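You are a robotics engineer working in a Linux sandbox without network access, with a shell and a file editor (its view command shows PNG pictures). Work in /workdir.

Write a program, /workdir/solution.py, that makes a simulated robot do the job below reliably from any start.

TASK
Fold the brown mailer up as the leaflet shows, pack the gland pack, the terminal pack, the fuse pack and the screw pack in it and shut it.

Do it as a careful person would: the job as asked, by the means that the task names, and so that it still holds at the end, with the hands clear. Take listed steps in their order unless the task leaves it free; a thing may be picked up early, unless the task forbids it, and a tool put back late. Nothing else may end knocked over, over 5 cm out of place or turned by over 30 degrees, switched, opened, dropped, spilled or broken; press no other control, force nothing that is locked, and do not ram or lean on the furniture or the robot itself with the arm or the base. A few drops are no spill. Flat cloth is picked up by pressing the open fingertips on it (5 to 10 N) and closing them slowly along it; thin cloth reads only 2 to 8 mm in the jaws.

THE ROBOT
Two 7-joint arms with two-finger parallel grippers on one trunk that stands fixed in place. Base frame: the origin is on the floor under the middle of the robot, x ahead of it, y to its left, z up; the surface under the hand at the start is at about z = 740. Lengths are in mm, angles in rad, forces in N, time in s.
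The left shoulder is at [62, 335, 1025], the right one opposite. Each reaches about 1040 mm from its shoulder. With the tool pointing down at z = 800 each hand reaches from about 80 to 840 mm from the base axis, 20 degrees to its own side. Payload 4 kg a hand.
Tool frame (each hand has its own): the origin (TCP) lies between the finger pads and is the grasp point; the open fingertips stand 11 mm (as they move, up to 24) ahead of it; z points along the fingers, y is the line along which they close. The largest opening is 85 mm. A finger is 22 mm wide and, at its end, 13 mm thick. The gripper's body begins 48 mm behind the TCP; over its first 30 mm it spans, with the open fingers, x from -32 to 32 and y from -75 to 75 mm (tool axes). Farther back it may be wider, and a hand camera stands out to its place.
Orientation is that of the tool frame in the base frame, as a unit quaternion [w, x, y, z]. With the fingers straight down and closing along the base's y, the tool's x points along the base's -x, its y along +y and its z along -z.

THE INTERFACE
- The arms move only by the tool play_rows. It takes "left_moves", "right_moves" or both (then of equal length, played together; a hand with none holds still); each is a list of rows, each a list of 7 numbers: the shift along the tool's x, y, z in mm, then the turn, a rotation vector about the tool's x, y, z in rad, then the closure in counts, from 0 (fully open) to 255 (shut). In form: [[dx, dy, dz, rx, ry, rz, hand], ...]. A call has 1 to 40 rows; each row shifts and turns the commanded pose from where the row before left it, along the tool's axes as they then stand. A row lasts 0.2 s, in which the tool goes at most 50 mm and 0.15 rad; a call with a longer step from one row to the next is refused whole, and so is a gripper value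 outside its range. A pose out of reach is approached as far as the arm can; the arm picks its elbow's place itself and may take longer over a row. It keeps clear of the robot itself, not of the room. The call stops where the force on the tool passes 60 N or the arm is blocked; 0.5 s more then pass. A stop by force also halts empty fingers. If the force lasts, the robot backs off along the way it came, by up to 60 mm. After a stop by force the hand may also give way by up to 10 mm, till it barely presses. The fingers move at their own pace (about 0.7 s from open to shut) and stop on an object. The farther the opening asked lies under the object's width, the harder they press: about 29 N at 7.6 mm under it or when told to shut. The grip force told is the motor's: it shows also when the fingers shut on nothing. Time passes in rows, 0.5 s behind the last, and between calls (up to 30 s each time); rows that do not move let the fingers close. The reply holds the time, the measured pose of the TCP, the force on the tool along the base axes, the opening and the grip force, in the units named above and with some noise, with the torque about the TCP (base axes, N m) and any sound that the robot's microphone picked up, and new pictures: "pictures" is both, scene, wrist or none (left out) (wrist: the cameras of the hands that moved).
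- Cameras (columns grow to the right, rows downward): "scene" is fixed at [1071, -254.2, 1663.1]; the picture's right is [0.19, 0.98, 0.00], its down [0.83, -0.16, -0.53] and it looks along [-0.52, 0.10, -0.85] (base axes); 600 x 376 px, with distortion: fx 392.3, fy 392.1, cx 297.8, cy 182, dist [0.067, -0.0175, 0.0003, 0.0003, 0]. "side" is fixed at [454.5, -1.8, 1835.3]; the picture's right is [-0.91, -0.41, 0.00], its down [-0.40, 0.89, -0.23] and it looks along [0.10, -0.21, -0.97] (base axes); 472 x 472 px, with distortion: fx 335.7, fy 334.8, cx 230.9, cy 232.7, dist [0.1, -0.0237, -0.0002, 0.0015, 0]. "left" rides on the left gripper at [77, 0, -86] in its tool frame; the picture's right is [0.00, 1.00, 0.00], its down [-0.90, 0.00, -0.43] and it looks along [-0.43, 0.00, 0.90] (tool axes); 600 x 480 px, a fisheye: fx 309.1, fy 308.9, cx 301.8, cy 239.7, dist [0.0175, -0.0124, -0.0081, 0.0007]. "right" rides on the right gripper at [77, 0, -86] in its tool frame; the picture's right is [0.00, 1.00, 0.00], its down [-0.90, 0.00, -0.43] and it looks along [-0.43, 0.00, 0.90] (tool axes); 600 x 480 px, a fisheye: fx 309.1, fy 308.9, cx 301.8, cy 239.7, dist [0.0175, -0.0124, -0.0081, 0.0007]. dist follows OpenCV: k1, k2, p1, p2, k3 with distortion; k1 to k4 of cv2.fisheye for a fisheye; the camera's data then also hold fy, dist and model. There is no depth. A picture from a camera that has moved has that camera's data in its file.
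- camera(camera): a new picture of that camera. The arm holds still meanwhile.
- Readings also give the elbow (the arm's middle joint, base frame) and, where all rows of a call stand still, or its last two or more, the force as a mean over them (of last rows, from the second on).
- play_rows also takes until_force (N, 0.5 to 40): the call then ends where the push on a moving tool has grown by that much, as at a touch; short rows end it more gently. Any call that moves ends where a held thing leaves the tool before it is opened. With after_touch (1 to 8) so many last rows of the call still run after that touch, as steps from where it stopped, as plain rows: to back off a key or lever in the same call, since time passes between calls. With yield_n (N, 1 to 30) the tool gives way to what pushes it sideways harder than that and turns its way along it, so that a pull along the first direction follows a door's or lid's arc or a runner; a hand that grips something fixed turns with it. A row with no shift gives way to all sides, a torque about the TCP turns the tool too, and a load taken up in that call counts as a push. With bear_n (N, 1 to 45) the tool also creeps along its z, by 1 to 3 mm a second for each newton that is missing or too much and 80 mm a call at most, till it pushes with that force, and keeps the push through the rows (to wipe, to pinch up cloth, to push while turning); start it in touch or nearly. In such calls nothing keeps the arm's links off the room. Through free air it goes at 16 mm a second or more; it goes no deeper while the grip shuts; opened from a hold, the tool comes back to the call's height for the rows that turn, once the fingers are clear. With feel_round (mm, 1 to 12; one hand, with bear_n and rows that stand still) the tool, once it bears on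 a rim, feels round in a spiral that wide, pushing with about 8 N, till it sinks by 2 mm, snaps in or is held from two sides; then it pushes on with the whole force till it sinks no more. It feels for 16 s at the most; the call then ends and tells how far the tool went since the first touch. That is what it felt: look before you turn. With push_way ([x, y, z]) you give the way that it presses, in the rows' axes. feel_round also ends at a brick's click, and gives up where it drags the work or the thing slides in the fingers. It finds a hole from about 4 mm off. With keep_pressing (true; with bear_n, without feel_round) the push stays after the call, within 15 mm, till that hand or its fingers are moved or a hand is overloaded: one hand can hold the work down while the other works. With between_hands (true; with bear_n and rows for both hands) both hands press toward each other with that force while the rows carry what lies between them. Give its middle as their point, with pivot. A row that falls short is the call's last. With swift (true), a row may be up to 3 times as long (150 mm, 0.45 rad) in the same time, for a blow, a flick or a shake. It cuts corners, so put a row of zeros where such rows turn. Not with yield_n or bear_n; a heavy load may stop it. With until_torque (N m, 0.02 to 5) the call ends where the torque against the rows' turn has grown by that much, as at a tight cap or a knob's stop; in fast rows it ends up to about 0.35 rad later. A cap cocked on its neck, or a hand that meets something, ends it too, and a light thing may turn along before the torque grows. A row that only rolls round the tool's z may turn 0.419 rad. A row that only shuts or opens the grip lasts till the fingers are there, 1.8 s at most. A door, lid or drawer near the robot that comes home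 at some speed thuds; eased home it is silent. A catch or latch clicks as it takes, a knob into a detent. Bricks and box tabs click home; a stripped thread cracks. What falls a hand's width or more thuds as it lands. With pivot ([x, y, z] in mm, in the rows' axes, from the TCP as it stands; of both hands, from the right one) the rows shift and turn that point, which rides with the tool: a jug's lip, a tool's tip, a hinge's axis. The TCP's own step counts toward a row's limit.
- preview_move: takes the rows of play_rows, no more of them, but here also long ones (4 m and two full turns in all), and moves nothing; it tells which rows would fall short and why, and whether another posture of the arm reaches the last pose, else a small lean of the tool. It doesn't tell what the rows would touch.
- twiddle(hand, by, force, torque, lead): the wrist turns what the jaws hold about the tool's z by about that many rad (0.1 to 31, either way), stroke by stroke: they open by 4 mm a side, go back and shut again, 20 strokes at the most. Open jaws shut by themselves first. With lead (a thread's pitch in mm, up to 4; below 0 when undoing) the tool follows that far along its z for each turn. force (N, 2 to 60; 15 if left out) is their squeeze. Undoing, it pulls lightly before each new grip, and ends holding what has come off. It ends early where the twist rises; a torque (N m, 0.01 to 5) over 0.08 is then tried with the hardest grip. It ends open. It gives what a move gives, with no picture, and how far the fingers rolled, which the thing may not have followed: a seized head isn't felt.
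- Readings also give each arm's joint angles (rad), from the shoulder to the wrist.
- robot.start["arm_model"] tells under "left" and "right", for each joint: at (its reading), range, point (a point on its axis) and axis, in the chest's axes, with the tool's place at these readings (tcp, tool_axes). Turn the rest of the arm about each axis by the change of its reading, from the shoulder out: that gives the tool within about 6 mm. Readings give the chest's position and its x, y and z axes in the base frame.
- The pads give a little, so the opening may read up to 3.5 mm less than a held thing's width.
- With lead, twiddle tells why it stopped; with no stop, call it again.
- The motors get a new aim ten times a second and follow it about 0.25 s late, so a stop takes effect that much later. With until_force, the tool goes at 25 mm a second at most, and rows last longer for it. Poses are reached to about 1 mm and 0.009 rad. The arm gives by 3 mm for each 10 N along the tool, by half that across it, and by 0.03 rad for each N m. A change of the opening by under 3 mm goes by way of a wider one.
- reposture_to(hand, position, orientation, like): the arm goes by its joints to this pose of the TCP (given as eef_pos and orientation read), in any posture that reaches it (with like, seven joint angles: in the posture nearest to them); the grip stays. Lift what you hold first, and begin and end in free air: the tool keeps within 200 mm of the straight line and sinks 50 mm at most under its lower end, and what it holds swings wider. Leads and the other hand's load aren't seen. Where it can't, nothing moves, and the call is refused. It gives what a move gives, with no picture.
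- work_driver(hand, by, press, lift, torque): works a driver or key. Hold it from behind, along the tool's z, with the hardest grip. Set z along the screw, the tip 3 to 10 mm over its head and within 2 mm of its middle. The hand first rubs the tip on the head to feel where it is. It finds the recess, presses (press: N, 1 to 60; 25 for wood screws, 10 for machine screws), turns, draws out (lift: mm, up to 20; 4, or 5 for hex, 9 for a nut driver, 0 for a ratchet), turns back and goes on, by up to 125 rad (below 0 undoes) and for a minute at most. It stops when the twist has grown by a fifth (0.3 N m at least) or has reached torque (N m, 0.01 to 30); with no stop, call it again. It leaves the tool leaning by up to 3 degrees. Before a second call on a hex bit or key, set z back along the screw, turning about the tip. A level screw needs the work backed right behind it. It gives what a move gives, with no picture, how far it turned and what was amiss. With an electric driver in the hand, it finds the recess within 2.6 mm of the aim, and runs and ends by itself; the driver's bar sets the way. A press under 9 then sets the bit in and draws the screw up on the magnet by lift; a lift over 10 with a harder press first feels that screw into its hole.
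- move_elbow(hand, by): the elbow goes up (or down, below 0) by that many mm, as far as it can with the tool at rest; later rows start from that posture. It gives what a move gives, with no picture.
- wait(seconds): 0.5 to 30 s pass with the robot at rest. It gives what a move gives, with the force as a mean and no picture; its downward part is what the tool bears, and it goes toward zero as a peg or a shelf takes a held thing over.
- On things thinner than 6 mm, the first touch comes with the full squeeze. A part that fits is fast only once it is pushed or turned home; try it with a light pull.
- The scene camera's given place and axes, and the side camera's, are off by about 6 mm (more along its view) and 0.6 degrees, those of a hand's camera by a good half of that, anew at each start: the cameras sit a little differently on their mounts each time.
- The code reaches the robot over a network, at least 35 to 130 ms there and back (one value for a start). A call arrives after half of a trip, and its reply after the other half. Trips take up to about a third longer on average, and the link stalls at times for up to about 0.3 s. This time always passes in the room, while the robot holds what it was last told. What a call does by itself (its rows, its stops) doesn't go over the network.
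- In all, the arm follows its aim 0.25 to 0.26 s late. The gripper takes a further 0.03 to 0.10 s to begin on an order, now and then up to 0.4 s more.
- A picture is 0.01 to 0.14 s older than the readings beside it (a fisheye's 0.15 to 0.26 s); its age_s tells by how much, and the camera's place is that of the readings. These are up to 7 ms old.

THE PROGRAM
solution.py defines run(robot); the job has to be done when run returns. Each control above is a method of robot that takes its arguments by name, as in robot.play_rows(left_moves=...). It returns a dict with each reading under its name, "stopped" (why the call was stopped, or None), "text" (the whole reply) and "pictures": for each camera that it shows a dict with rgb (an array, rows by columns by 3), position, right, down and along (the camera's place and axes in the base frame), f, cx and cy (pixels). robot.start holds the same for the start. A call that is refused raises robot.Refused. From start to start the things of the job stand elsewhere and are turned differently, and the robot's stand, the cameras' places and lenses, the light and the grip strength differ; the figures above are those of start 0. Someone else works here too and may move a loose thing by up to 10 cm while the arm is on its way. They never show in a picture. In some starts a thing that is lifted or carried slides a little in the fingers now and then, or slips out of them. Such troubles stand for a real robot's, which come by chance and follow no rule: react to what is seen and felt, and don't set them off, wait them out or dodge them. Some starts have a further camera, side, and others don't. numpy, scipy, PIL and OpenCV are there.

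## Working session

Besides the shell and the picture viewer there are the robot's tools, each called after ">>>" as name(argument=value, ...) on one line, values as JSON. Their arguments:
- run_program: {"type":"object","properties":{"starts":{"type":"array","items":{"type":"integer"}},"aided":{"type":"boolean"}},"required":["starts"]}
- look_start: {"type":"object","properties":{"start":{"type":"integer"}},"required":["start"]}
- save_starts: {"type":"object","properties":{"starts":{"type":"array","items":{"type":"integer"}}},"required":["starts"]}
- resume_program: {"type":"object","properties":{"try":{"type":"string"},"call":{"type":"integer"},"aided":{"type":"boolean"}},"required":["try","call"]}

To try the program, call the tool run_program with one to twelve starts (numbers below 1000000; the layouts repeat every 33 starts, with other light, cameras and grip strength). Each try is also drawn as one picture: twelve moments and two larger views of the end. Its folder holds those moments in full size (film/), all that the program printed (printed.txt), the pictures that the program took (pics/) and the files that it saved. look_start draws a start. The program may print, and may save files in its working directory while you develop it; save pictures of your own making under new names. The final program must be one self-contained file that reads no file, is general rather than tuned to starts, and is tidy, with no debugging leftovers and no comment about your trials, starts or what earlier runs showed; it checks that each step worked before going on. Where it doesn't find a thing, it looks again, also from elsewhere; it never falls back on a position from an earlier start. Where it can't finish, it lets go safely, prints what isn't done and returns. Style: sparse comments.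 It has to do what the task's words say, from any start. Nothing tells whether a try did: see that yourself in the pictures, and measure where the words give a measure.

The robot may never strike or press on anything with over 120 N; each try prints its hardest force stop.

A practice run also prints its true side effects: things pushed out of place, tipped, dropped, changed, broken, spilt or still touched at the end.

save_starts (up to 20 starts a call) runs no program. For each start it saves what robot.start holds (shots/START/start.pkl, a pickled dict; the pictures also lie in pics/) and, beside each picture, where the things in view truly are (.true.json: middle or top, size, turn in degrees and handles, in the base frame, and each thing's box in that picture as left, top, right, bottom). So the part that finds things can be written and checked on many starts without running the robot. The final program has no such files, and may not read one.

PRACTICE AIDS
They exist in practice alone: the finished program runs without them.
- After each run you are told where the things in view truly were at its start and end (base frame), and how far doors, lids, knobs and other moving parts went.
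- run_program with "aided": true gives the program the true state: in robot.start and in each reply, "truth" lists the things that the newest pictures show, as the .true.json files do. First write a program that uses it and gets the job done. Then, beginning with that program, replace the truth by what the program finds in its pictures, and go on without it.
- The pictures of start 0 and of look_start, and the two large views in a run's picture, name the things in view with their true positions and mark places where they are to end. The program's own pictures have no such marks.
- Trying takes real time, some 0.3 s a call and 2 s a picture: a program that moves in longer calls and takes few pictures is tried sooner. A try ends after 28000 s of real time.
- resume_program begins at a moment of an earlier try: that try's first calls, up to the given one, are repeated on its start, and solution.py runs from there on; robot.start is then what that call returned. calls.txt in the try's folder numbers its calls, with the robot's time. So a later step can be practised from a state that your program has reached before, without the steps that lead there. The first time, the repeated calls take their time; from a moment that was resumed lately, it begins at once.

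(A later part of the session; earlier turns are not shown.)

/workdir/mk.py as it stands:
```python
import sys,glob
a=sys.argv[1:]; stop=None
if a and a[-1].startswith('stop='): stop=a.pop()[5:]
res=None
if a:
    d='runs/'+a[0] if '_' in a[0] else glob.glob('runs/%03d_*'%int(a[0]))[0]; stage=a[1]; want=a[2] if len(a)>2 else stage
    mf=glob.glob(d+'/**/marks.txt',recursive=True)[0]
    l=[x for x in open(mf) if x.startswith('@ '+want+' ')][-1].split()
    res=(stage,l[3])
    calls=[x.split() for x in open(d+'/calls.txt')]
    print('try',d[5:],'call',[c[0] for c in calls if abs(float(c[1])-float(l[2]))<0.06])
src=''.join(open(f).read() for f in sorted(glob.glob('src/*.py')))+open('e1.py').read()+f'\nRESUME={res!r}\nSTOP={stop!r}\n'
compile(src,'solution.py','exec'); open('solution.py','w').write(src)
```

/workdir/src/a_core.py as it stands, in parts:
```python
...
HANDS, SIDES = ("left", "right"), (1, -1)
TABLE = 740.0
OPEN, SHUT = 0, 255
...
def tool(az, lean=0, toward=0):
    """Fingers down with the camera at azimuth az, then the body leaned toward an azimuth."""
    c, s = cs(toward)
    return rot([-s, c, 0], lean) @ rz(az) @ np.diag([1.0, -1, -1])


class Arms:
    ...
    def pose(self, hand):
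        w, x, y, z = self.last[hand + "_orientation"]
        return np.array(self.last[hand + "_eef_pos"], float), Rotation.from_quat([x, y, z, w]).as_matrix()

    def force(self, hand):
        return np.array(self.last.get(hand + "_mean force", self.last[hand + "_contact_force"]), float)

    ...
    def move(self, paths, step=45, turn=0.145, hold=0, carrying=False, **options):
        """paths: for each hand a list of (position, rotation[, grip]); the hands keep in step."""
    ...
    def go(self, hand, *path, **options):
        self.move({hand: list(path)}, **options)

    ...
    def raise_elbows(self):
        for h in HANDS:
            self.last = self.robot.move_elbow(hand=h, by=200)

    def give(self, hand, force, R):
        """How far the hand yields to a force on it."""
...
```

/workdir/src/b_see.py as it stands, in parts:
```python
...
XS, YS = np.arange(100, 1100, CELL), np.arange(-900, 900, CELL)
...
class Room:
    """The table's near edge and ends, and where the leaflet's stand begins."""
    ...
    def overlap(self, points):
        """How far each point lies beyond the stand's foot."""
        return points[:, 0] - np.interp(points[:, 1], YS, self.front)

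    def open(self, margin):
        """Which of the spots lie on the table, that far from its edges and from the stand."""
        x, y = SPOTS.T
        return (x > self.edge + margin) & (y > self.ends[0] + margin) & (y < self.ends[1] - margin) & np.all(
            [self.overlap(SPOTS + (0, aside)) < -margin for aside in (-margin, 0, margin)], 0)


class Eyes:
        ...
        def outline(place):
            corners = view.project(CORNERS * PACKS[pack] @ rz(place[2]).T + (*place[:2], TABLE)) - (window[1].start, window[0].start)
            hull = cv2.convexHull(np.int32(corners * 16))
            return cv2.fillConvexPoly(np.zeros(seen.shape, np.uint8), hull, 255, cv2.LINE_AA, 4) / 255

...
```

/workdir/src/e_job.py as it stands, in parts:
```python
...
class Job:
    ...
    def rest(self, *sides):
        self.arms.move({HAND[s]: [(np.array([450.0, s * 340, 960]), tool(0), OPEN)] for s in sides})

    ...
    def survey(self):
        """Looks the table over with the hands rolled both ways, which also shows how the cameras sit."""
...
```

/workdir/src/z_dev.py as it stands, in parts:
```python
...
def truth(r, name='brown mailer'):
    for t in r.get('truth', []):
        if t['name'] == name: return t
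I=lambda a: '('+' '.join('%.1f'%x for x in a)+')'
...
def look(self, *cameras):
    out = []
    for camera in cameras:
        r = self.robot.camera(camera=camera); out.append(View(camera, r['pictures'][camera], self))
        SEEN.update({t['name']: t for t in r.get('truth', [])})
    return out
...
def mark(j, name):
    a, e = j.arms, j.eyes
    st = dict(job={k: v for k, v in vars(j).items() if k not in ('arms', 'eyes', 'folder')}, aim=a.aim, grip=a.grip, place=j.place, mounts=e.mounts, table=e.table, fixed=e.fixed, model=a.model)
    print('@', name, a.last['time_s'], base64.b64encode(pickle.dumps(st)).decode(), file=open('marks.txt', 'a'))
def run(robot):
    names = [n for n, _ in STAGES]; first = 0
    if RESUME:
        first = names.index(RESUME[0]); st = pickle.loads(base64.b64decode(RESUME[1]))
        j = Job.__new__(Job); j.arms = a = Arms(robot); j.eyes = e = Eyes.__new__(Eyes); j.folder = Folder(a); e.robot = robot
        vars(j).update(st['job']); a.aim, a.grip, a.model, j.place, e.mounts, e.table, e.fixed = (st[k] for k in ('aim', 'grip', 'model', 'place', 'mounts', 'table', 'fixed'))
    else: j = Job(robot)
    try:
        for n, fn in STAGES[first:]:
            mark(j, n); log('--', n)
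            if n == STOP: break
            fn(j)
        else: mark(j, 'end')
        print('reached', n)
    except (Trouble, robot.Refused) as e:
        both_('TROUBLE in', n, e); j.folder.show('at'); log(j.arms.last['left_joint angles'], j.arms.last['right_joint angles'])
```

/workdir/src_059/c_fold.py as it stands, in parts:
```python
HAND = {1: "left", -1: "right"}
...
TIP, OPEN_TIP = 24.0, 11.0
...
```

>>> run_program(starts=[2,27,30], aided=true)

```text
start 2: the program ran to its end; ended at 209 s after 110 calls; force stops 1, the hardest at 60 N; side effects: none; picture: runs/062_start2/film.png
truly, at the start (base frame, mm): brown mailer middle [541.0, -36.0, 743.0], turned -50.0 degrees; gland pack middle [467.0, 319.0, 751.0], turned 54.0 degrees; brown mailer inside top [544.0, -34.0, 744.0], turned -50.0 degrees; terminal pack middle [358.0, -182.0, 750.0], turned 171.0 degrees; fuse pack middle [311.0, 215.0, 749.0], turned 128.0 degrees; screw pack middle [524.0, -334.0, 749.0], turned 159.0 degrees; brown mailer left back ear middle [530.0, 123.0, 742.0], turned to 1.0 degrees (shut 90.0, open 0.0); brown mailer left lid wing middle [612.0, 175.0, 743.0], turned to 0.7 degrees (shut 90.0, open 0.0); brown mailer left wall top middle [432.0, 94.0, 741.0], turned to 0.1 degrees (shut 90.0, open 0.0); brown mailer left inner wall middle [409.0, 120.0, 742.0], turned to 0.0 degrees (shut 90.0, open 0.0); brown mailer left outer wall middle [454.0, 67.0, 741.0], turned to 0.7 degrees (shut 90.0, open 0.0); brown mailer right front ear middle [552.0, -195.0, 745.0], turned to -0.2 degrees (shut 90.0, open 0.0); brown mailer back wall middle [614.0, 25.0, 743.0], turned to -0.0 degrees (shut 90.0, open 0.0); brown mailer lid middle [686.0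, 86.0, 744.0], turned to 1.0 degrees (shut 90.0, open 0.0); brown mailer front wall middle [468.0, -98.0, 743.0], turned to 0.1 degrees (shut 90.0, open 0.0); brown mailer left front ear middle [386.0, 1.0, 742.0], turned to 0.8 degrees (shut 90.0, open 0.0)
truly, at the end (base frame, mm): brown mailer middle [663.0, -55.0, 742.0], turned -57.0 degrees; gland pack middle [467.0, 319.0, 751.0], turned 54.0 degrees; brown mailer inside top [667.0, -52.0, 743.0], turned -57.0 degrees; terminal pack middle [358.0, -182.0, 750.0], turned 171.0 degrees; fuse pack middle [311.0, 215.0, 749.0], turned 128.0 degrees; screw pack middle [524.0, -334.0, 749.0], turned 159.0 degrees; brown mailer front wall middle [583.0, -106.0, 742.0], turned to 0.0 degrees (shut 90.0, open 0.0); brown mailer left front ear middle [515.0, 2.0, 742.0], turned to 0.9 degrees (shut 90.0, open 0.0); brown mailer back wall middle [744.0, -3.0, 742.0], turned to 0.3 degrees (shut 90.0, open 0.0); brown mailer left outer wall middle [590.0, 59.0, 741.0], turned to 0.0 degrees (shut 90.0, open 0.0); brown mailer right back ear middle [812.0, -111.0, 742.0], turned to 0.2 degrees (shut 90.0, open 0.0); brown mailer lid middle [823.0, 48.0, 743.0], turned to 0.6 degrees (shut 90.0, open 0.0); brown mailer right lid wing middle [886.0, -48.0, 744.0], turned to 1.9 degrees (shut 90.0, open 0.0); brown mailer left wall top middle [571.0, 88.0, 741.0], turned to 0.1 degrees (shut 90.0, open 0.0); brown mailer right outer wall middle [737.0, -168.0, 742.0], turned to 0.0 degrees (shut 90.0, open 0.0); brown mailer right front ear middle [654.0, -214.0, 742.0], turned to 0.8 degrees (shut 90.0, open 0.0)
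truly, parts that move: brown mailer left back ear turns from 90 (shut) to 0 (open) degrees: 1 at the start, 0.5 to 1.7 on the way, 0.5 at the end; brown mailer left lid wing turns from 90 (shut) to 0 (open) degrees: 0.7 at the start, 0 to 1 on the way, 0.3 at the end; brown mailer left wall top turns from 90 (shut) to 0 (open) degrees: 0.1 at the start, 0.1 to 0.4 on the way, 0.1 at the end; brown mailer left inner wall turns from 90 (shut) to 0 (open) degrees: 0 at the start, 0 to 0.2 on the way, 0 at the end; brown mailer left outer wall turns from 90 (shut) to 0 (open) degrees: 0.7 at the start, -0.1 to 1.8 on the way, 0 at the end; brown mailer right front ear turns from 90 (shut) to 0 (open) degrees: -0.2 at the start, -0.3 to 0.8 on the way, 0.8 at the end; brown mailer back wall turns from 90 (shut) to 0 (open) degrees: -0 at the start, -0.2 to 0.4 on the way, 0.3 at the end; brown mailer lid turns from 90 (shut) to 0 (open) degrees: 1 at the start, 0.4 to 1.3 on the way, 0.6 at the end
AGAIN stopped in row 8 (right hand): the force on the tool passed its limit at 60 N (the readings are from after the stop); the commanded pose is now the measured one t106 L=1 T=-1 rLW=2 | 593,-105,741 y-39 t0 | (122.2 229.0 11.9) (0.2 -0.4 1.0) | (48.1 -18.0 -10.2) (0.3 -0.5 1.0)
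AGAIN the left hand fell short by 89 mm and 0 degrees t203 rLW=2 | 666,-57,742 y-57 t0 | (78.3 131.5 36.5) (0.5 -0.0 0.9) | (48.3 -67.6 -13.9) (-3.7 2.1 21.9)
TROUBLE in home the left hand fell short by 28 mm and 0 degrees

start 27: the program ran to its end; ended at 314 s after 164 calls; force stops 0; side effects: kit box front is still touched; kit box lid is still touched; kit leaflet is still touched; picture: runs/062_start27/film.png
truly, at the start (base frame, mm): brown mailer middle [547.0, -57.0, 743.0], turned -90.0 degrees; gland pack middle [604.0, 294.0, 751.0], turned 175.0 degrees; brown mailer inside top [551.0, -57.0, 745.0], turned -90.0 degrees; terminal pack middle [488.0, -362.0, 750.0], turned -124.0 degrees; fuse pack middle [445.0, 258.0, 749.0], turned 66.0 degrees; screw pack middle [406.0, -283.0, 749.0], turned -104.0 degrees; brown mailer right outer wall middle [548.0, -192.0, 744.0], turned to -0.6 degrees (shut 90.0, open 0.0); brown mailer right wall top middle [548.0, -227.0, 744.0], turned to -0.0 degrees (shut 90.0, open 0.0); brown mailer right front ear middle [453.0, -186.0, 743.0], turned to -0.0 degrees (shut 90.0, open 0.0); brown mailer right inner wall middle [548.0, -261.0, 743.0], turned to -0.0 degrees (shut 90.0, open 0.0); brown mailer right back ear middle [642.0, -185.0, 745.0], turned to -0.0 degrees (shut 90.0, open 0.0); brown mailer front wall middle [452.0, -57.0, 742.0], turned to 0.0 degrees (shut 90.0, open 0.0); brown mailer left front ear middle [452.0, 71.0, 742.0], turned to 0.3 degrees (shut 90.0, open 0.0); brown mailer back wall middle [643.0, -56.0, 744.0], turned to -0.0 degrees (shut 90.0, open 0.0); brown mailer left inner wall middle [546.0, 147.0, 742.0], turned to 0.0 degrees (shut 90.0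, open 0.0); brown mailer left wall top middle [546.0, 113.0, 742.0], turned to 0.0 degrees (shut 90.0, open 0.0)
truly, at the end (base frame, mm): brown mailer middle [654.0, -55.0, 742.0], turned -92.0 degrees; gland pack middle [604.0, 294.0, 751.0], turned 175.0 degrees; brown mailer inside top [658.0, -55.0, 743.0], turned -92.0 degrees; terminal pack middle [483.0, -478.0, 750.0], turned -180.0 degrees; fuse pack middle [445.0, 258.0, 749.0], turned 66.0 degrees; screw pack middle [598.0, -467.0, 749.0], turned 180.0 degrees; brown mailer front wall middle [559.0, -52.0, 741.0], turned to 0.0 degrees (shut 90.0, open 0.0); brown mailer lid middle [843.0, -61.0, 742.0], turned to 0.9 degrees (shut 90.0, open 0.0); brown mailer left lid wing middle [849.0, 54.0, 742.0], turned to 0.2 degrees (shut 90.0, open 0.0); leaflet middle [998.0, -102.0, 873.0], turned -92.0 degrees; brown mailer right front ear middle [556.0, -180.0, 742.0], turned to 0.6 degrees (shut 90.0, open 0.0); brown mailer left front ear middle [564.0, 77.0, 742.0], turned to 0.4 degrees (shut 90.0, open 0.0); brown mailer right lid wing middle [841.0, -177.0, 742.0], turned to -0.2 degrees (shut 90.0, open 0.0); brown mailer back wall middle [750.0, -58.0, 742.0], turned to -0.1 degrees (shut 90.0, open 0.0); brown mailer right outer wall middle [649.0, -190.0, 742.0], turned to 0.0 degrees (shut 90.0, open 0.0); brown mailer left outer wall middle [659.0, 80.0, 742.0], turned to 0.0 degrees (shut 90.0, open 0.0)
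truly, parts that move: brown mailer right outer wall turns from 90 (shut) to 0 (open) degrees: -0.6 at the start, -0.6 to 0 on the way, 0 at the end; brown mailer right wall top turns from 90 (shut) to 0 (open) degrees: -0 at the start, -0 to 0.1 on the way, 0.1 at the end; brown mailer right front ear turns from 90 (shut) to 0 (open) degrees: -0 at the start, -0 to 0.7 on the way, 0.6 at the end; brown mailer right inner wall turns from 90 (shut) to 0 (open) degrees: -0 at the start, -0 to 0.1 on the way, 0.1 at the end; brown mailer right back ear turns from 90 (shut) to 0 (open) degrees: -0 at the start, -0 to 0.2 on the way, 0.2 at the end; brown mailer front wall turns from 90 (shut) to 0 (open) degrees: 0 at the start, -0.4 to 0.1 on the way, 0 at the end; brown mailer left front ear turns from 90 (shut) to 0 (open) degrees: 0.3 at the start, 0.2 to 0.4 on the way, 0.4 at the end; brown mailer back wall turns from 90 (shut) to 0 (open) degrees: -0 at the start, -1.2 to 1.2 on the way, -0.1 at the end
AGAIN the left hand fell short by 76 mm and 0 degrees t293 L=1 | 651,-57,742 y-92 t0 | (-5.9 252.2 12.6) (-0.4 -13.4 2.2) | (-0.9 -68.5 -10.8) (-1.7 2.4 24.4)
AGAIN the left hand fell short by 73 mm and 1 degrees t314  | 654,-55,742 y-92 t0 | (-10.2 255.4 11.4) (-1.6 -7.4 5.5) | (-0.1 -71.2 -10.9) (-2.4 -4.9 30.0)
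TROUBLE in home the left hand fell short by 73 mm and 1 degrees

start 30: the program ran to its end; ended at 189 s after 104 calls; force stops 0; side effects: kit box is still touched; kit box front is still touched; kit box right front ear is still touched; picture: runs/062_start30/film.png
truly, at the start (base frame, mm): brown mailer middle [580.0, -104.0, 742.0], turned -107.0 degrees; gland pack middle [351.0, 262.0, 751.0], turned 119.0 degrees; brown mailer inside top [584.0, -105.0, 744.0], turned -107.0 degrees; terminal pack middle [586.0, -457.0, 750.0], turned -147.0 degrees; fuse pack middle [495.0, 255.0, 749.0], turned 150.0 degrees; screw pack middle [395.0, 32.0, 749.0], turned -33.0 degrees; brown mailer left front ear middle [527.0, 47.0, 742.0], turned to 0.2 degrees (shut 90.0, open 0.0); brown mailer left inner wall middle [639.0, 91.0, 742.0], turned to 0.0 degrees (shut 90.0, open 0.0); brown mailer left wall top middle [629.0, 59.0, 742.0], turned to 0.0 degrees (shut 90.0, open 0.0); brown mailer right inner wall middle [520.0, -299.0, 743.0], turned to -0.0 degrees (shut 90.0, open 0.0); brown mailer left outer wall middle [619.0, 25.0, 742.0], turned to 0.1 degrees (shut 90.0, open 0.0); brown mailer right wall top middle [530.0, -266.0, 743.0], turned to -0.0 degrees (shut 90.0, open 0.0); brown mailer right front ear middle [452.0, -199.0, 742.0], turned to -0.0 degrees (shut 90.0, open 0.0); brown mailer right outer wall middle [541.0, -233.0, 743.0], turned to -0.1 degrees (shut 90.0, open 0.0); brown mailer right back ear middle [633.0, -254.0, 743.0], turned to -0.0 degrees (shut 90.0, open 0.0); brown mailer front wall middle [489.0, -76.0, 742.0], turned to 0.0 degrees (shut 90.0, open 0.0)
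truly, at the end (base frame, mm): brown mailer middle [648.0, -122.0, 742.0], turned -103.0 degrees; gland pack middle [351.0, 262.0, 751.0], turned 119.0 degrees; brown mailer inside top [652.0, -123.0, 743.0], turned -103.0 degrees; terminal pack middle [586.0, -457.0, 750.0], turned -147.0 degrees; fuse pack middle [495.0, 255.0, 749.0], turned 150.0 degrees; screw pack middle [614.0, 444.0, 749.0], turned 0.0 degrees; brown mailer front wall middle [555.0, -100.0, 742.0], turned to -0.0 degrees (shut 90.0, open 0.0); brown mailer lid middle [832.0, -166.0, 743.0], turned to 0.3 degrees (shut 90.0, open 0.0); brown mailer tuck flap middle [920.0, -187.0, 743.0], turned to -0.6 degrees (shut 90.0, open 0.0); brown mailer right front ear middle [526.0, -225.0, 742.0], turned to 0.0 degrees (shut 90.0, open 0.0); brown mailer right outer wall middle [616.0, -253.0, 742.0], turned to 0.1 degrees (shut 90.0, open 0.0); brown mailer left lid wing middle [860.0, -54.0, 742.0], turned to -0.0 degrees (shut 90.0, open 0.0); brown mailer right wall top middle [608.0, -287.0, 742.0], turned to 0.6 degrees (shut 90.0, open 0.0); brown mailer back wall middle [741.0, -144.0, 742.0], turned to 0.2 degrees (shut 90.0, open 0.0); brown mailer right lid wing middle [807.0, -279.0, 743.0], turned to -0.0 degrees (shut 90.0, open 0.0); brown mailer right inner wall middle [600.0, -321.0, 743.0], turned to 0.0 degrees (shut 90.0, open 0.0)
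truly, parts that move: brown mailer left front ear turns from 90 (shut) to 0 (open) degrees: 0.2 at the start, 0.1 to 0.4 on the way, 0.4 at the end; brown mailer left inner wall turns from 90 (shut) to 0 (open) degrees: 0 at the start, 0 to 0 on the way, 0 at the end; brown mailer left wall top turns from 90 (shut) to 0 (open) degrees: 0 at the start, 0 to 0.3 on the way, 0.3 at the end; brown mailer right inner wall turns from 90 (shut) to 0 (open) degrees: -0 at the start, -0 to -0 on the way, 0 at the end; brown mailer left outer wall turns from 90 (shut) to 0 (open) degrees: 0.1 at the start, -0 to 0.2 on the way, 0.2 at the end; brown mailer right wall top turns from 90 (shut) to 0 (open) degrees: -0 at the start, -0 to 0.7 on the way, 0.6 at the end; brown mailer right front ear turns from 90 (shut) to 0 (open) degrees: -0 at the start, -0 to 0.2 on the way, 0 at the end; brown mailer right outer wall turns from 90 (shut) to 0 (open) degrees: -0.1 at the start, -0.8 to 0.1 on the way, 0.1 at the end
AGAIN the right hand fell short by 353 mm and 24 degrees t176  | 649,-123,742 y-103 t0 | (50.8 -73.3 -10.8) (-1.3 -9.5 25.5) | (-161.9 -30.0 166.6) (0.3 0.8 -1.3)
AGAIN stopped in row 13 (right hand): the arm was blocked (forearm on the other arm); the commanded pose is now the measured one t189  | 648,-122,742 y-103 t0 | (47.5 -69.5 -10.4) (0.5 -3.1 5.7) | (37.7 236.9 39.3) (0.3 -0.3 -0.9) the right forearm leant on something, up to 44 N hardest press of base, trunk or arm so far: 43 N
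TROUBLE in home stopped in row 13 (right hand): the arm was blocked (forearm on the other arm); the commanded pose is now the measured one
```

```bash
cd /workdir; for s in 2 27; do echo "=== $s"; grep -v '^SPOT\|^PACK' $(find runs/062_start$s -name log.txt) | cut -c1-150 | sed 's/ | true.*//' | head -24; done; head -30 runs/062_start2/calls.txt | cut -c1-60 | tr '\n' ';'
```

```text
=== 2
-- unwind
-- home
SEE survey t19 (554.8 -39.9 314.8) err (6.8 2.1 -0.2) n1141 res0.90 u(0.3 0.3 0.1) 
ROOM 250 [-595  705] 805 17.0
SEE near t31 (558.2 -36.3 316.4) err (8.2 0.7 0.4) n605 res0.58 u(0.4 0.3 0.1) 
down t34 lBE=2 lLW=1 lOW=2 | 551,-33,745 y-44 t2 | (-182.3 88.9 -0.3) (-1.2 -1.4 6.6) | (-182.9 -88.0 0.0) (1.4 -3.8 6.6)
squeeze t36 lBE=2 lOW=2 rOW=-3 | 554,-37,744 y-44 t1 | (-172.5 81.0 0.0) (-9.8 4.2 8.8) | (-174.5 -77.1 -0.2) (-7.0 -3.7 4.8)
carried t38 lBE=2 lOW=2 rOW=-1 | 515,-39,744 y-46 t2 | (-196.9 52.0 -0.2) (-4.1 6.1 7.9) | (-144.4 -112.4 -0.3) (-9.0 -0.3 6.1)
SEE survey t51 (539.7 -59.3 316.2) err (4.7 2.7 -0.8) n1111 res0.83 u(0.3 0.3 0.1) 
ROOM 250 [-595  705] 785 8.0
held t63  | 550,-75,741 y-41 t0 | (-341.0 225.8 195.4) (-0.3 0.7 0.9) | (49.7 -20.8 -10.6) (0.7 -4.7 29.1)
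pushed t69 rLW=2 | 558,-74,741 y-43 t0 | (127.0 267.5 17.4) (-8.5 -11.7 5.9) | (45.2 -15.1 -11.6) (-4.7 5.9 23.0)
SEE survey t88 (579.0 -93.8 320.4) err (5.0 2.2 -0.6) n1097 res0.85 u(0.3 0.3 0.1) 
ROOM 250 [-595  700] 800 17.0
held t100  | 583,-107,741 y-37 t0 | (-375.7 251.8 198.0) (0.0 0.4 -0.1) | (50.4 -21.3 -11.0) (1.7 -5.9 29.0)
AGAIN stopped in row 8 (right hand): the force on the tool passed its limit at 60 N (the readings are from after the stop); the commanded pose is now 
held t117 lFE=1 | 608,-104,741 y-39 t0 | (-376.8 251.2 194.2) (-0.3 0.2 -0.5) | (49.6 -19.9 -10.7) (2.7 -5.0 30.2)
pushed t124 T=-2 lFE=1 rLW=2 | 611,-105,741 y-40 t0 | (143.7 244.8 15.0) (-7.5 -6.2 3.5) | (47.1 -18.2 -11.1) (-1.6 -0.6 26.2)
SEE survey t144 (617.3 -85.6 316.5) err (5.3 1.4 -0.5) n1119 res0.79 u(0.2 0.2 0.1) 
ROOM 250 [-595  700] 805 37.0
held t154  | 614,-75,741 y-45 t0 | (-414.3 193.8 197.9) (-0.5 -0.5 -0.2) | (50.8 -71.7 -10.7) (-0.9 -5.3 28.2)
pushed t162 T=-2 rLW=2 | 645,-75,741 y-51 t0 | (154.0 240.6 17.1) (-9.0 -9.8 8.4) | (48.2 -65.9 -13.7) (-4.5 3.3 18.7)
SEE survey t182 (645.0 -61.2 307.0) err (5.0 0.8 -0.0) n1178 res0.91 u(0.3 0.3 0.1) 
ROOM 250 [-595  700] 825 39.0
=== 27
-- unwind
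-- home
SEE survey t20 (542.7 -58.0 270.2) err (-2.3 0.0 -0.8) n1059 res2.35 u(0.3 0.3 0.1) 
ROOM 345 [-690  615] 785 66.0
SEE survey t57 (534.5 -63.2 270.7) err (-1.5 -0.2 -1.3) n1042 res1.92 u(0.3 0.4 0.1) 
ROOM 345 [-690  620] 775 63.0
SEE survey t92 (534.9 -63.0 270.7) err (-1.1 0.0 -1.3) n1044 res1.97 u(0.3 0.4 0.1) 
ROOM 345 [-690  620] 775 63.0
SEE near t105 (534.7 -57.7 271.4) err (-1.3 5.3 -0.6) n559 res1.83 u(0.2 0.6 0.1) 
down t108  | 536,-63,742 y-88 t0 | (-183.4 88.1 -0.2) (0.2 -2.0 6.6) | (-183.4 -86.9 -0.3) (0.1 -1.5 9.5)
squeeze t110  | 537,-60,742 y-89 t0 | (-170.3 78.9 0.0) (-2.7 1.8 5.5) | (-173.1 -76.9 0.1) (-6.0 -4.7 8.9)
carried t112  | 451,-63,742 y-89 t0 | (-166.6 -5.5 -0.1) (-4.2 4.8 5.9) | (-173.5 -162.6 -0.1) (-3.5 1.3 5.6)
SEE survey t127 (442.8 -62.1 270.5) err (-6.2 0.9 -0.5) n883 res1.84 u(0.3 0.4 0.1) 
ROOM 345 [-690  620] 685 66.0
held t139  | 449,-63,741 y-89 t0 | (-402.7 12.1 195.3) (-0.5 -0.5 0.3) | (-1.4 -70.5 -10.9) (-0.8 1.7 25.7)
pushed t146  | 510,-57,742 y-92 t0 | (4.3 314.4 11.7) (0.5 -18.2 5.4) | (-1.9 -65.6 -13.0) (-0.6 9.5 18.0)
SEE survey t164 (506.9 -56.5 267.6) err (-1.1 0.5 -0.4) n1073 res2.30 u(0.3 0.4 0.1) 
ROOM 345 [-690  620] 760 54.0
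held t176  | 508,-57,742 y-92 t0 | (-2.5 -71.6 -11.0) (-6.3 -2.0 32.3) | (-285.2 -46.6 198.1) (0.2 -0.2 0.2)
pushed t183  | 560,-60,742 y-90 t0 | (-0.9 -51.2 -12.6) (0.8 27.7 17.0) | (9.4 300.5 11.8) (-0.3 -41.8 18.9)
SEE survey t201 (543.2 -60.3 270.9) err (0.2 1.7 0.9) n1058 res2.38 u(0.3 0.4 0.1) 
ROOM 345 [-690  620] 795 57.0
held t214  | 543,-62,742 y-90 t0 | (-1.7 -69.4 -10.9) (-2.0 2.0 27.7) | (-278.6 -96.4 195.7) (0.3 -0.3 0.5)
pushed t220  | 597,-61,742 y-89 t0 | (-3.0 -52.2 -12.1) (2.1 27.1 14.8) | (-0.3 301.3 11.5) (1.9 -38.2 15.3)
1 6.0 s play_rows;2 6.8 s move_elbow;3 8.5 s move_elbow;4 9.8 s play_rows;5 13.0 s play_rows;6 13.1 s camera;7 13.2 s camera;8 16.1 s play_rows;9 19.1 s play_rows;10 19.1 s camera;11 19.3 s camera;12 19.4 s camera;13 19.5 s camera;14 27.0 s play_rows;15 28.7 s move_elbow;16 29.6 s move_elbow;17 30.9 s play_rows;18 31.0 s camera;19 31.1 s camera;20 31.2 s camera;21 31.3 s camera;22 34.3 s play_rows;23 35.9 s play_rows;24 37.7 s play_rows;25 40.1 s play_rows;26 41.9 s play_rows;27 44.9 s play_rows;28 45.0 s camera;29 45.1 s camera;30 47.9 s play_rows;
```

```bash
cd /workdir
awk '$2>110 && $2<130' runs/062_start27/calls.txt | tr '\n' ';'
cat > e1.py <<'E'
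def pull(j,e,Fs,back=330):
    a=j.arms; f=j.folder
    pts=outline(j.place); depth=j.room.overlap(pts)
    y=np.average(pts[:,1],weights=np.maximum(depth+7,0))+e
    foot=np.interp(y,YS,j.room.front); side=1 if e<=0 else -1
    H,P=HAND[-side],HAND[side]
    RH=tool(0,25,-side*100); RP=tool(0,30,180-side*50)
    def held(h,F=0,N=0): return np.array([foot-back,y,TABLE+h])-RH@(0,side*6.3,TIP)+a.give(H,np.array([-F,0,-N]),RH),RH,SHUT
    def push(x,h,F=0): return np.array([x,y,TABLE+h])-RP@(11,0,TIP)+a.give(P,np.array([F,0,0.]),RP),RP,SHUT
    def say(tag):
        m=truth(a.last); print(tag,m['centre'][:2],m['yaw'],'H',I(a.pose(H)[0]+a.pose(H)[1]@(0,0,TIP)),I(a.force(H)),'P',I(a.pose(P)[0]+a.pose(P)[1]@(11,0,TIP)),I(a.force(P)))
    j.rest(1,-1); a.raise_elbows()
    a.move({H:[held(120),held(12)],P:[push(foot-60,110),push(foot-30,22)]})
    a.go(H,held(3,0,45),step=8,hold=1); say('held')
    for F,d in Fs:
        a.move({H:[held(3,0.55*F,45)],P:[push(foot+7+d,22,F)]},step=4,hold=2); say('F%d'%F)
    a.move({H:[held(3,0,20),held(8),held(120)],P:[push(foot-30,22),push(foot-35,25),push(foot-80,130)]},step=12)
def test(j):
    j.arms.aim={h:j.arms.pose(h) for h in HANDS}
    j.survey(); print(j.place,j.room.overlap(outline(j.place)).max())
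    pull(j,0,[(10,0),(20,0),(30,0),(40,0),(48,0),(48,8)])
    j.survey(); print(j.place,j.room.overlap(outline(j.place)).max())
STAGES=[('test',test)]
E
python3 mk.py 062_start27 test home
```

```text
67 110.1 s play_rows;68 112.4 s play_rows;69 114.8 s play_rows;70 117.7 s play_rows;71 120.7 s play_rows;72 120.9 s camera;73 121.0 s camera;74 123.7 s play_rows;75 126.8 s play_rows;76 126.9 s camera;77 127.1 s camera;78 127.2 s camera;79 127.4 s camera;try 062_start27 call ['3']
```

>>> resume_program(try="062_start27", call=69, aided=true)

```text
start 27: the program ran to its end; ended at 151 s after 21 calls; force stops 0; side effects: kit box front is still touched; kit leaflet is still touched; picture: runs/063_start27/film.png
truly, at the start (base frame, mm): brown mailer middle [547.0, -57.0, 743.0], turned -90.0 degrees; gland pack middle [604.0, 294.0, 751.0], turned 175.0 degrees; brown mailer inside top [551.0, -57.0, 745.0], turned -90.0 degrees; terminal pack middle [488.0, -362.0, 750.0], turned -124.0 degrees; fuse pack middle [445.0, 258.0, 749.0], turned 66.0 degrees; screw pack middle [406.0, -283.0, 749.0], turned -104.0 degrees; brown mailer right outer wall middle [548.0, -192.0, 744.0], turned to -0.6 degrees (shut 90.0, open 0.0); brown mailer right wall top middle [548.0, -227.0, 744.0], turned to -0.0 degrees (shut 90.0, open 0.0); brown mailer right front ear middle [453.0, -186.0, 743.0], turned to -0.0 degrees (shut 90.0, open 0.0); brown mailer right inner wall middle [548.0, -261.0, 743.0], turned to -0.0 degrees (shut 90.0, open 0.0); brown mailer right back ear middle [642.0, -185.0, 745.0], turned to -0.0 degrees (shut 90.0, open 0.0); brown mailer front wall middle [452.0, -57.0, 742.0], turned to 0.0 degrees (shut 90.0, open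 0.0); brown mailer left front ear middle [452.0, 71.0, 742.0], turned to 0.3 degrees (shut 90.0, open 0.0); brown mailer back wall middle [643.0, -56.0, 744.0], turned to -0.0 degrees (shut 90.0, open 0.0); brown mailer left inner wall middle [546.0, 147.0, 742.0], turned to 0.0 degrees (shut 90.0, open 0.0); brown mailer left wall top middle [546.0, 113.0, 742.0], turned to 0.0 degrees (shut 90.0, open 0.0)
truly, at the end (base frame, mm): brown mailer middle [453.0, -63.0, 742.0], turned -90.0 degrees; gland pack middle [604.0, 294.0, 751.0], turned 175.0 degrees; brown mailer inside top [457.0, -63.0, 743.0], turned -90.0 degrees; terminal pack middle [483.0, -478.0, 750.0], turned 180.0 degrees; fuse pack middle [445.0, 258.0, 749.0], turned 66.0 degrees; screw pack middle [598.0, -467.0, 749.0], turned 180.0 degrees; brown mailer front wall middle [357.0, -64.0, 741.0], turned to -0.3 degrees (shut 90.0, open 0.0); brown mailer lid middle [642.0, -62.0, 744.0], turned to 2.3 degrees (shut 90.0, open 0.0); leaflet middle [800.0, -97.0, 874.0], turned -90.0 degrees; brown mailer left lid wing middle [643.0, 53.0, 744.0], turned to 0.2 degrees (shut 90.0, open 0.0); brown mailer right front ear middle [359.0, -192.0, 742.0], turned to 0.6 degrees (shut 90.0, open 0.0); brown mailer right lid wing middle [644.0, -178.0, 744.0], turned to -0.4 degrees (shut 90.0, open 0.0); brown mailer left front ear middle [358.0, 65.0, 742.0], turned to 0.4 degrees (shut 90.0, open 0.0); brown mailer back wall middle [548.0, -63.0, 741.0], turned to 0.0 degrees (shut 90.0, open 0.0); brown mailer right outer wall middle [453.0, -198.0, 742.0], turned to 0.0 degrees (shut 90.0, open 0.0); brown mailer left outer wall middle [452.0, 72.0, 742.0], turned to 0.0 degrees (shut 90.0, open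 0.0)
truly, parts that move: brown mailer right outer wall turns from 90 (shut) to 0 (open) degrees: -0.6 at the start, -0.6 to 0 on the way, 0 at the end; brown mailer right wall top turns from 90 (shut) to 0 (open) degrees: -0 at the start, -0 to 0.1 on the way, 0.1 at the end; brown mailer right front ear turns from 90 (shut) to 0 (open) degrees: -0 at the start, -0 to 0.6 on the way, 0.6 at the end; brown mailer right inner wall turns from 90 (shut) to 0 (open) degrees: -0 at the start, -0 to 0.1 on the way, 0.1 at the end; brown mailer right back ear turns from 90 (shut) to 0 (open) degrees: -0 at the start, -0 to 0.1 on the way, 0.1 at the end; brown mailer front wall turns from 90 (shut) to 0 (open) degrees: 0 at the start, -0.3 to 0 on the way, -0.3 at the end; brown mailer left front ear turns from 90 (shut) to 0 (open) degrees: 0.3 at the start, 0.2 to 0.4 on the way, 0.4 at the end; brown mailer back wall turns from 90 (shut) to 0 (open) degrees: -0 at the start, -1.2 to 1.2 on the way, 0 at the end
[442.5 -62.  270.3] 56.35889695145454
held [449.0, -63.0] -89.0 H (361.3 -56.6 743.8) (-5.2 -9.2 53.0) P (664.2 -57.6 760.5) (0.5 0.1 -0.7)
F10 [449.0, -63.0] -89.0 H (361.2 -56.5 743.9) (0.2 -8.2 50.7) P (704.1 -64.2 763.6) (-6.0 1.4 0.7)
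F20 [449.0, -63.0] -89.0 H (361.4 -56.6 744.0) (3.7 -10.3 53.0) P (705.1 -64.4 763.5) (-12.6 1.0 1.1)
F30 [449.0, -63.0] -89.0 H (361.5 -56.5 744.2) (8.3 -8.7 53.7) P (705.3 -64.5 763.1) (-21.1 1.5 1.3)
F40 [449.0, -63.0] -89.0 H (361.4 -56.6 744.3) (14.4 -8.4 54.2) P (705.7 -64.7 763.4) (-24.8 0.4 1.2)
F48 [449.0, -63.0] -89.0 H (361.4 -56.6 743.9) (17.9 -10.0 53.5) P (705.7 -64.8 762.7) (-24.9 0.7 1.8)
TROUBLE in test stopped in row 4 (left hand): the arm was blocked (hand on something outside); the commanded pose is now the measured one
```

```bash
cd /workdir
python3 - <<'E'
s=open('e1.py').read()
s=s.replace("RH=tool(0,25,-side*100); RP=tool(0,30,180-side*50)","RH=tool(0,22,-side*80); RP=tool(0,52,180-side*15)")
s=s.replace("np.array([F,0,0.])","np.array([F,0,-0.25*F])").replace("push(foot-60,110)","push(foot-20,110)").replace("push(foot-80,130)","push(foot-40,130)").replace("RP@(11,0,TIP)","RP@(0,0,TIP)").replace("a.pose(P)[1]@(11,0,TIP)","a.pose(P)[1]@(0,0,TIP)")
s=s.replace("held(3,0.55*F,45)","held(4,0.55*F,42)").replace("held(3,0,45)","held(4,0,42)").replace(",22,F)",",26,F)").replace("foot+7+d","foot+15+d").replace("back=330","back=340")
s=s.replace("[(10,0),(20,0),(30,0),(40,0),(48,0),(48,8)]","[(20,0),(30,0),(38,0),(44,0),(50,0),(50,4),(50,8)]")
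s=s.replace("    j.rest(1,-1); a.raise_elbows()","    j.rest(1,-1); a.raise_elbows(); a.go(P,push(foot-20,110))")
open('e1.py','w').write(s)
E
python3 mk.py 062_start27 test home
```

```text
try 062_start27 call ['3']
```

>>> resume_program(try="062_start27", call=69, aided=true)

```text
start 27: the program crashed; ended at 172 s after 34 calls; force stops 0; side effects: none; picture: runs/064_start27/film.png
truly, at the start (base frame, mm): brown mailer middle [547.0, -57.0, 743.0], turned -90.0 degrees; gland pack middle [604.0, 294.0, 751.0], turned 175.0 degrees; brown mailer inside top [551.0, -57.0, 745.0], turned -90.0 degrees; terminal pack middle [488.0, -362.0, 750.0], turned -124.0 degrees; fuse pack middle [445.0, 258.0, 749.0], turned 66.0 degrees; screw pack middle [406.0, -283.0, 749.0], turned -104.0 degrees; brown mailer right outer wall middle [548.0, -192.0, 744.0], turned to -0.6 degrees (shut 90.0, open 0.0); brown mailer right wall top middle [548.0, -227.0, 744.0], turned to -0.0 degrees (shut 90.0, open 0.0); brown mailer right front ear middle [453.0, -186.0, 743.0], turned to -0.0 degrees (shut 90.0, open 0.0); brown mailer right inner wall middle [548.0, -261.0, 743.0], turned to -0.0 degrees (shut 90.0, open 0.0); brown mailer right back ear middle [642.0, -185.0, 745.0], turned to -0.0 degrees (shut 90.0, open 0.0); brown mailer front wall middle [452.0, -57.0, 742.0], turned to 0.0 degrees (shut 90.0, open 0.0); brown mailer left front ear middle [452.0, 71.0, 742.0], turned to 0.3 degrees (shut 90.0, open 0.0); brown mailer back wall middle [643.0, -56.0, 744.0], turned to -0.0 degrees (shut 90.0, open 0.0); brown mailer left inner wall middle [546.0, 147.0, 742.0], turned to 0.0 degrees (shut 90.0, open 0.0); brown mailer left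 wall top middle [546.0, 113.0, 742.0], turned to 0.0 degrees (shut 90.0, open 0.0)
truly, at the end (base frame, mm): brown mailer middle [459.0, -62.0, 742.0], turned -89.0 degrees; gland pack middle [604.0, 294.0, 751.0], turned 175.0 degrees; brown mailer inside top [463.0, -62.0, 743.0], turned -89.0 degrees; terminal pack middle [483.0, -478.0, 750.0], turned 180.0 degrees; fuse pack middle [445.0, 258.0, 749.0], turned 66.0 degrees; screw pack middle [598.0, -467.0, 749.0], turned 180.0 degrees; brown mailer right inner wall middle [461.0, -266.0, 742.0], turned to 0.1 degrees (shut 90.0, open 0.0); brown mailer right wall top middle [461.0, -232.0, 742.0], turned to 0.1 degrees (shut 90.0, open 0.0); brown mailer left inner wall middle [456.0, 142.0, 742.0], turned to 0.1 degrees (shut 90.0, open 0.0); brown mailer left wall top middle [456.0, 108.0, 742.0], turned to 0.1 degrees (shut 90.0, open 0.0); brown mailer right outer wall middle [460.0, -197.0, 742.0], turned to 0.0 degrees (shut 90.0, open 0.0); brown mailer left outer wall middle [457.0, 73.0, 742.0], turned to 0.0 degrees (shut 90.0, open 0.0); brown mailer left back ear middle [551.0, 68.0, 742.0], turned to 0.0 degrees (shut 90.0, open 0.0); brown mailer right back ear middle [555.0, -189.0, 742.0], turned to 0.1 degrees (shut 90.0, open 0.0); brown mailer right front ear middle [366.0, -192.0, 742.0], turned to 0.7 degrees (shut 90.0, open 0.0); brown mailer left front ear middle [362.0, 65.0, 742.0], turned to 0.6 degrees (shut 90.0, open 0.0)
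truly, parts that move: brown mailer right outer wall turns from 90 (shut) to 0 (open) degrees: -0.6 at the start, -0.6 to -0 on the way, 0 at the end; brown mailer right wall top turns from 90 (shut) to 0 (open) degrees: -0 at the start, -0 to 0.1 on the way, 0.1 at the end; brown mailer right front ear turns from 90 (shut) to 0 (open) degrees: -0 at the start, -0 to 0.7 on the way, 0.7 at the end; brown mailer right inner wall turns from 90 (shut) to 0 (open) degrees: -0 at the start, -0 to 0.1 on the way, 0.1 at the end; brown mailer right back ear turns from 90 (shut) to 0 (open) degrees: -0 at the start, -0 to 0.1 on the way, 0.1 at the end; brown mailer front wall turns from 90 (shut) to 0 (open) degrees: 0 at the start, -0.2 to 0 on the way, -0 at the end; brown mailer left front ear turns from 90 (shut) to 0 (open) degrees: 0.3 at the start, 0.2 to 0.6 on the way, 0.6 at the end; brown mailer back wall turns from 90 (shut) to 0 (open) degrees: -0 at the start, -0 to 0.5 on the way, 0.5 at the end
[445.5 -62.  269.5] 63.85867256303993
held [449.0, -63.0] -89.0 H (352.5 -49.4 743.3) (-4.1 -5.8 36.6) P (666.1 -58.9 763.1) (0.3 -1.3 0.6)
F20 [451.0, -63.0] -90.0 H (354.6 -49.1 743.0) (7.2 -2.6 35.2) P (705.2 -55.9 763.4) (-20.8 0.6 2.5)
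F30 [452.0, -63.0] -90.0 H (355.7 -48.7 743.1) (14.6 -3.0 33.1) P (706.6 -56.5 761.3) (-29.1 0.5 3.9)
F38 [454.0, -63.0] -90.0 H (357.0 -48.2 743.3) (18.7 -2.5 31.3) P (708.5 -56.8 760.2) (-32.6 1.2 4.4)
F44 [456.0, -63.0] -90.0 H (354.5 -47.9 743.0) (19.7 -0.6 33.1) P (709.7 -57.3 759.9) (-34.8 0.9 5.0)
F50 [459.0, -63.0] -90.0 H (353.8 -47.3 743.2) (21.7 -1.0 33.1) P (713.0 -57.6 760.0) (-36.0 -0.1 5.4)
F50 [460.0, -63.0] -90.0 H (355.0 -47.2 743.1) (23.2 -0.4 34.0) P (714.4 -57.8 760.1) (-38.2 0.0 5.2)
F50 [463.0, -63.0] -90.0 H (357.5 -47.3 743.0) (26.4 0.0 33.1) P (716.8 -58.1 759.5) (-40.9 0.3 6.3)
[452.7 -61.2 270.4] 64.88860339411428
Traceback (most recent call last):
  File "solution.py", line 1058, in run
    else: mark(j, 'end')
          ~~~~^^^^^^^^^^
  File "solution.py", line 1045, in mark
    print('@', name, a.last['time_s'], base64.b64encode(pickle.dumps(st)).decode(), file=open('marks.txt', 'a'))
                                                        ~~~~~~~~~~~~^^^^
_pickle.PicklingError: Can't pickle <class '<run_path>.Room'>: import of module '<run_path>' failed
```

```bash
cd /workdir; python3 - <<'E'
s=open('src/z_dev.py').read()
s=s.replace("if k not in ('arms', 'eyes', 'folder')}, aim","if k not in ('arms', 'eyes', 'folder', 'room')}, room=vars(j.room) if hasattr(j, 'room') else {}, aim")
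s=s.replace("        vars(j).update(st['job']);","        j.room = Room.__new__(Room); vars(j.room).update(st.get('room', {})); vars(j).update(st['job']);")
open('src/z_dev.py','w').write(s)
s=open('e1.py').read()
s=s[:s.index('def test')]+'''def test(j):
    a=j.arms; a.aim={h:a.pose(h) for h in HANDS}
    j.rest(1,-1); a.raise_elbows()
    a.go('left',(np.array([640,230,900.]),tool(60),OPEN),(np.array([700,200,800.]),tool(90,45,100),OPEN),hold=3); j.eyes.look('left')
    a.go('left',(np.array([700,200,790.]),tool(90,60,100),OPEN),hold=3); j.eyes.look('left')
    a.go('left',(np.array([600,200,860.]),tool(90,20,100),OPEN),(np.array([690,40,770.]),tool(90,30,160),OPEN),hold=3); j.eyes.look('left')
STAGES=[('test',test)]
'''
open('e1.py','w').write(s)
E
python3 mk.py 062_start27 test home
```

```text
try 062_start27 call ['3']
```

>>> resume_program(try="062_start27", call=69)

```text
start 27: the program ran to its end; ended at 129 s after 9 calls; force stops 0; side effects: kit box left dust is still touched; picture: runs/065_start27/film.png
truly, at the start (base frame, mm): brown mailer middle [547.0, -57.0, 743.0], turned -90.0 degrees; gland pack middle [604.0, 294.0, 751.0], turned 175.0 degrees; brown mailer inside top [551.0, -57.0, 745.0], turned -90.0 degrees; terminal pack middle [488.0, -362.0, 750.0], turned -124.0 degrees; fuse pack middle [445.0, 258.0, 749.0], turned 66.0 degrees; screw pack middle [406.0, -283.0, 749.0], turned -104.0 degrees; brown mailer right outer wall middle [548.0, -192.0, 744.0], turned to -0.6 degrees (shut 90.0, open 0.0); brown mailer right wall top middle [548.0, -227.0, 744.0], turned to -0.0 degrees (shut 90.0, open 0.0); brown mailer right front ear middle [453.0, -186.0, 743.0], turned to -0.0 degrees (shut 90.0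, open 0.0); brown mailer right inner wall middle [548.0, -261.0, 743.0], turned to -0.0 degrees (shut 90.0, open 0.0); brown mailer right back ear middle [642.0, -185.0, 745.0], turned to -0.0 degrees (shut 90.0, open 0.0); brown mailer front wall middle [452.0, -57.0, 742.0], turned to 0.0 degrees (shut 90.0, open 0.0); brown mailer left front ear middle [452.0, 71.0, 742.0], turned to 0.3 degrees (shut 90.0, open 0.0); brown mailer back wall middle [643.0, -56.0, 744.0], turned to -0.0 degrees (shut 90.0, open 0.0); brown mailer left inner wall middle [546.0, 147.0, 742.0], turned to 0.0 degrees (shut 90.0, open 0.0); brown mailer left wall top middle [546.0, 113.0, 742.0], turned to 0.0 degrees (shut 90.0, open 0.0)
truly, at the end (base frame, mm): brown mailer middle [465.0, -70.0, 741.0], turned -92.0 degrees; gland pack middle [604.0, 294.0, 751.0], turned 175.0 degrees; brown mailer inside top [469.0, -70.0, 743.0], turned -92.0 degrees; terminal pack middle [483.0, -478.0, 750.0], turned 180.0 degrees; fuse pack middle [445.0, 258.0, 749.0], turned 66.0 degrees; screw pack middle [598.0, -467.0, 749.0], turned 180.0 degrees; brown mailer left lid wing middle [660.0, 39.0, 742.0], turned to -0.9 degrees (shut 90.0, open 0.0); brown mailer lid middle [655.0, -76.0, 742.0], turned to 0.6 degrees (shut 90.0, open 0.0); brown mailer left back ear middle [564.0, 55.0, 742.0], turned to 0.1 degrees (shut 90.0, open 0.0); brown mailer back wall middle [561.0, -73.0, 742.0], turned to 0.1 degrees (shut 90.0, open 0.0); leaflet middle [810.0, -117.0, 873.0], turned -92.0 degrees; brown mailer left outer wall middle [470.0, 65.0, 742.0], turned to 0.0 degrees (shut 90.0, open 0.0); brown mailer right inner wall middle [459.0, -274.0, 742.0], turned to 0.1 degrees (shut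 90.0, open 0.0); brown mailer left wall top middle [471.0, 100.0, 742.0], turned to 0.1 degrees (shut 90.0, open 0.0); brown mailer left inner wall middle [472.0, 134.0, 742.0], turned to 0.1 degrees (shut 90.0, open 0.0); brown mailer right lid wing middle [652.0, -192.0, 742.0], turned to -0.4 degrees (shut 90.0, open 0.0)
truly, parts that move: brown mailer right outer wall turns from 90 (shut) to 0 (open) degrees: -0.6 at the start, -0.6 to -0 on the way, -0 at the end; brown mailer right wall top turns from 90 (shut) to 0 (open) degrees: -0 at the start, -0 to 0.1 on the way, 0.1 at the end; brown mailer right front ear turns from 90 (shut) to 0 (open) degrees: -0 at the start, -0 to 0.1 on the way, 0.1 at the end; brown mailer right inner wall turns from 90 (shut) to 0 (open) degrees: -0 at the start, -0 to 0.1 on the way, 0.1 at the end; brown mailer right back ear turns from 90 (shut) to 0 (open) degrees: -0 at the start, -0 to 0.1 on the way, 0.1 at the end; brown mailer front wall turns from 90 (shut) to 0 (open) degrees: 0 at the start, 0 to 0 on the way, 0 at the end; brown mailer left front ear turns from 90 (shut) to 0 (open) degrees: 0.3 at the start, 0.3 to 0.3 on the way, 0.3 at the end; brown mailer back wall turns from 90 (shut) to 0 (open) degrees: -0 at the start, -0 to 0.5 on the way, 0.1 at the end
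reached test
```

```bash
cd /workdir; python3 -c "
from PIL import Image; import glob
fs=sorted(glob.glob('runs/065_start27/pics/*left.png'))[-3:]; print(fs)
W=Image.new('RGB',(1200,960))
for i,f in enumerate(fs): W.paste(Image.open(f),((i%2)*600,(i//2)*480))
f=sorted(glob.glob('runs/061_start2/film/*'))[9]; W.paste(Image.open(f).resize((600,376)),(600,480))
W.save('v/a.png')"
```

```text
['runs/065_start27/pics/092_left.png', 'runs/065_start27/pics/095_left.png', 'runs/065_start27/pics/097_left.png']
```

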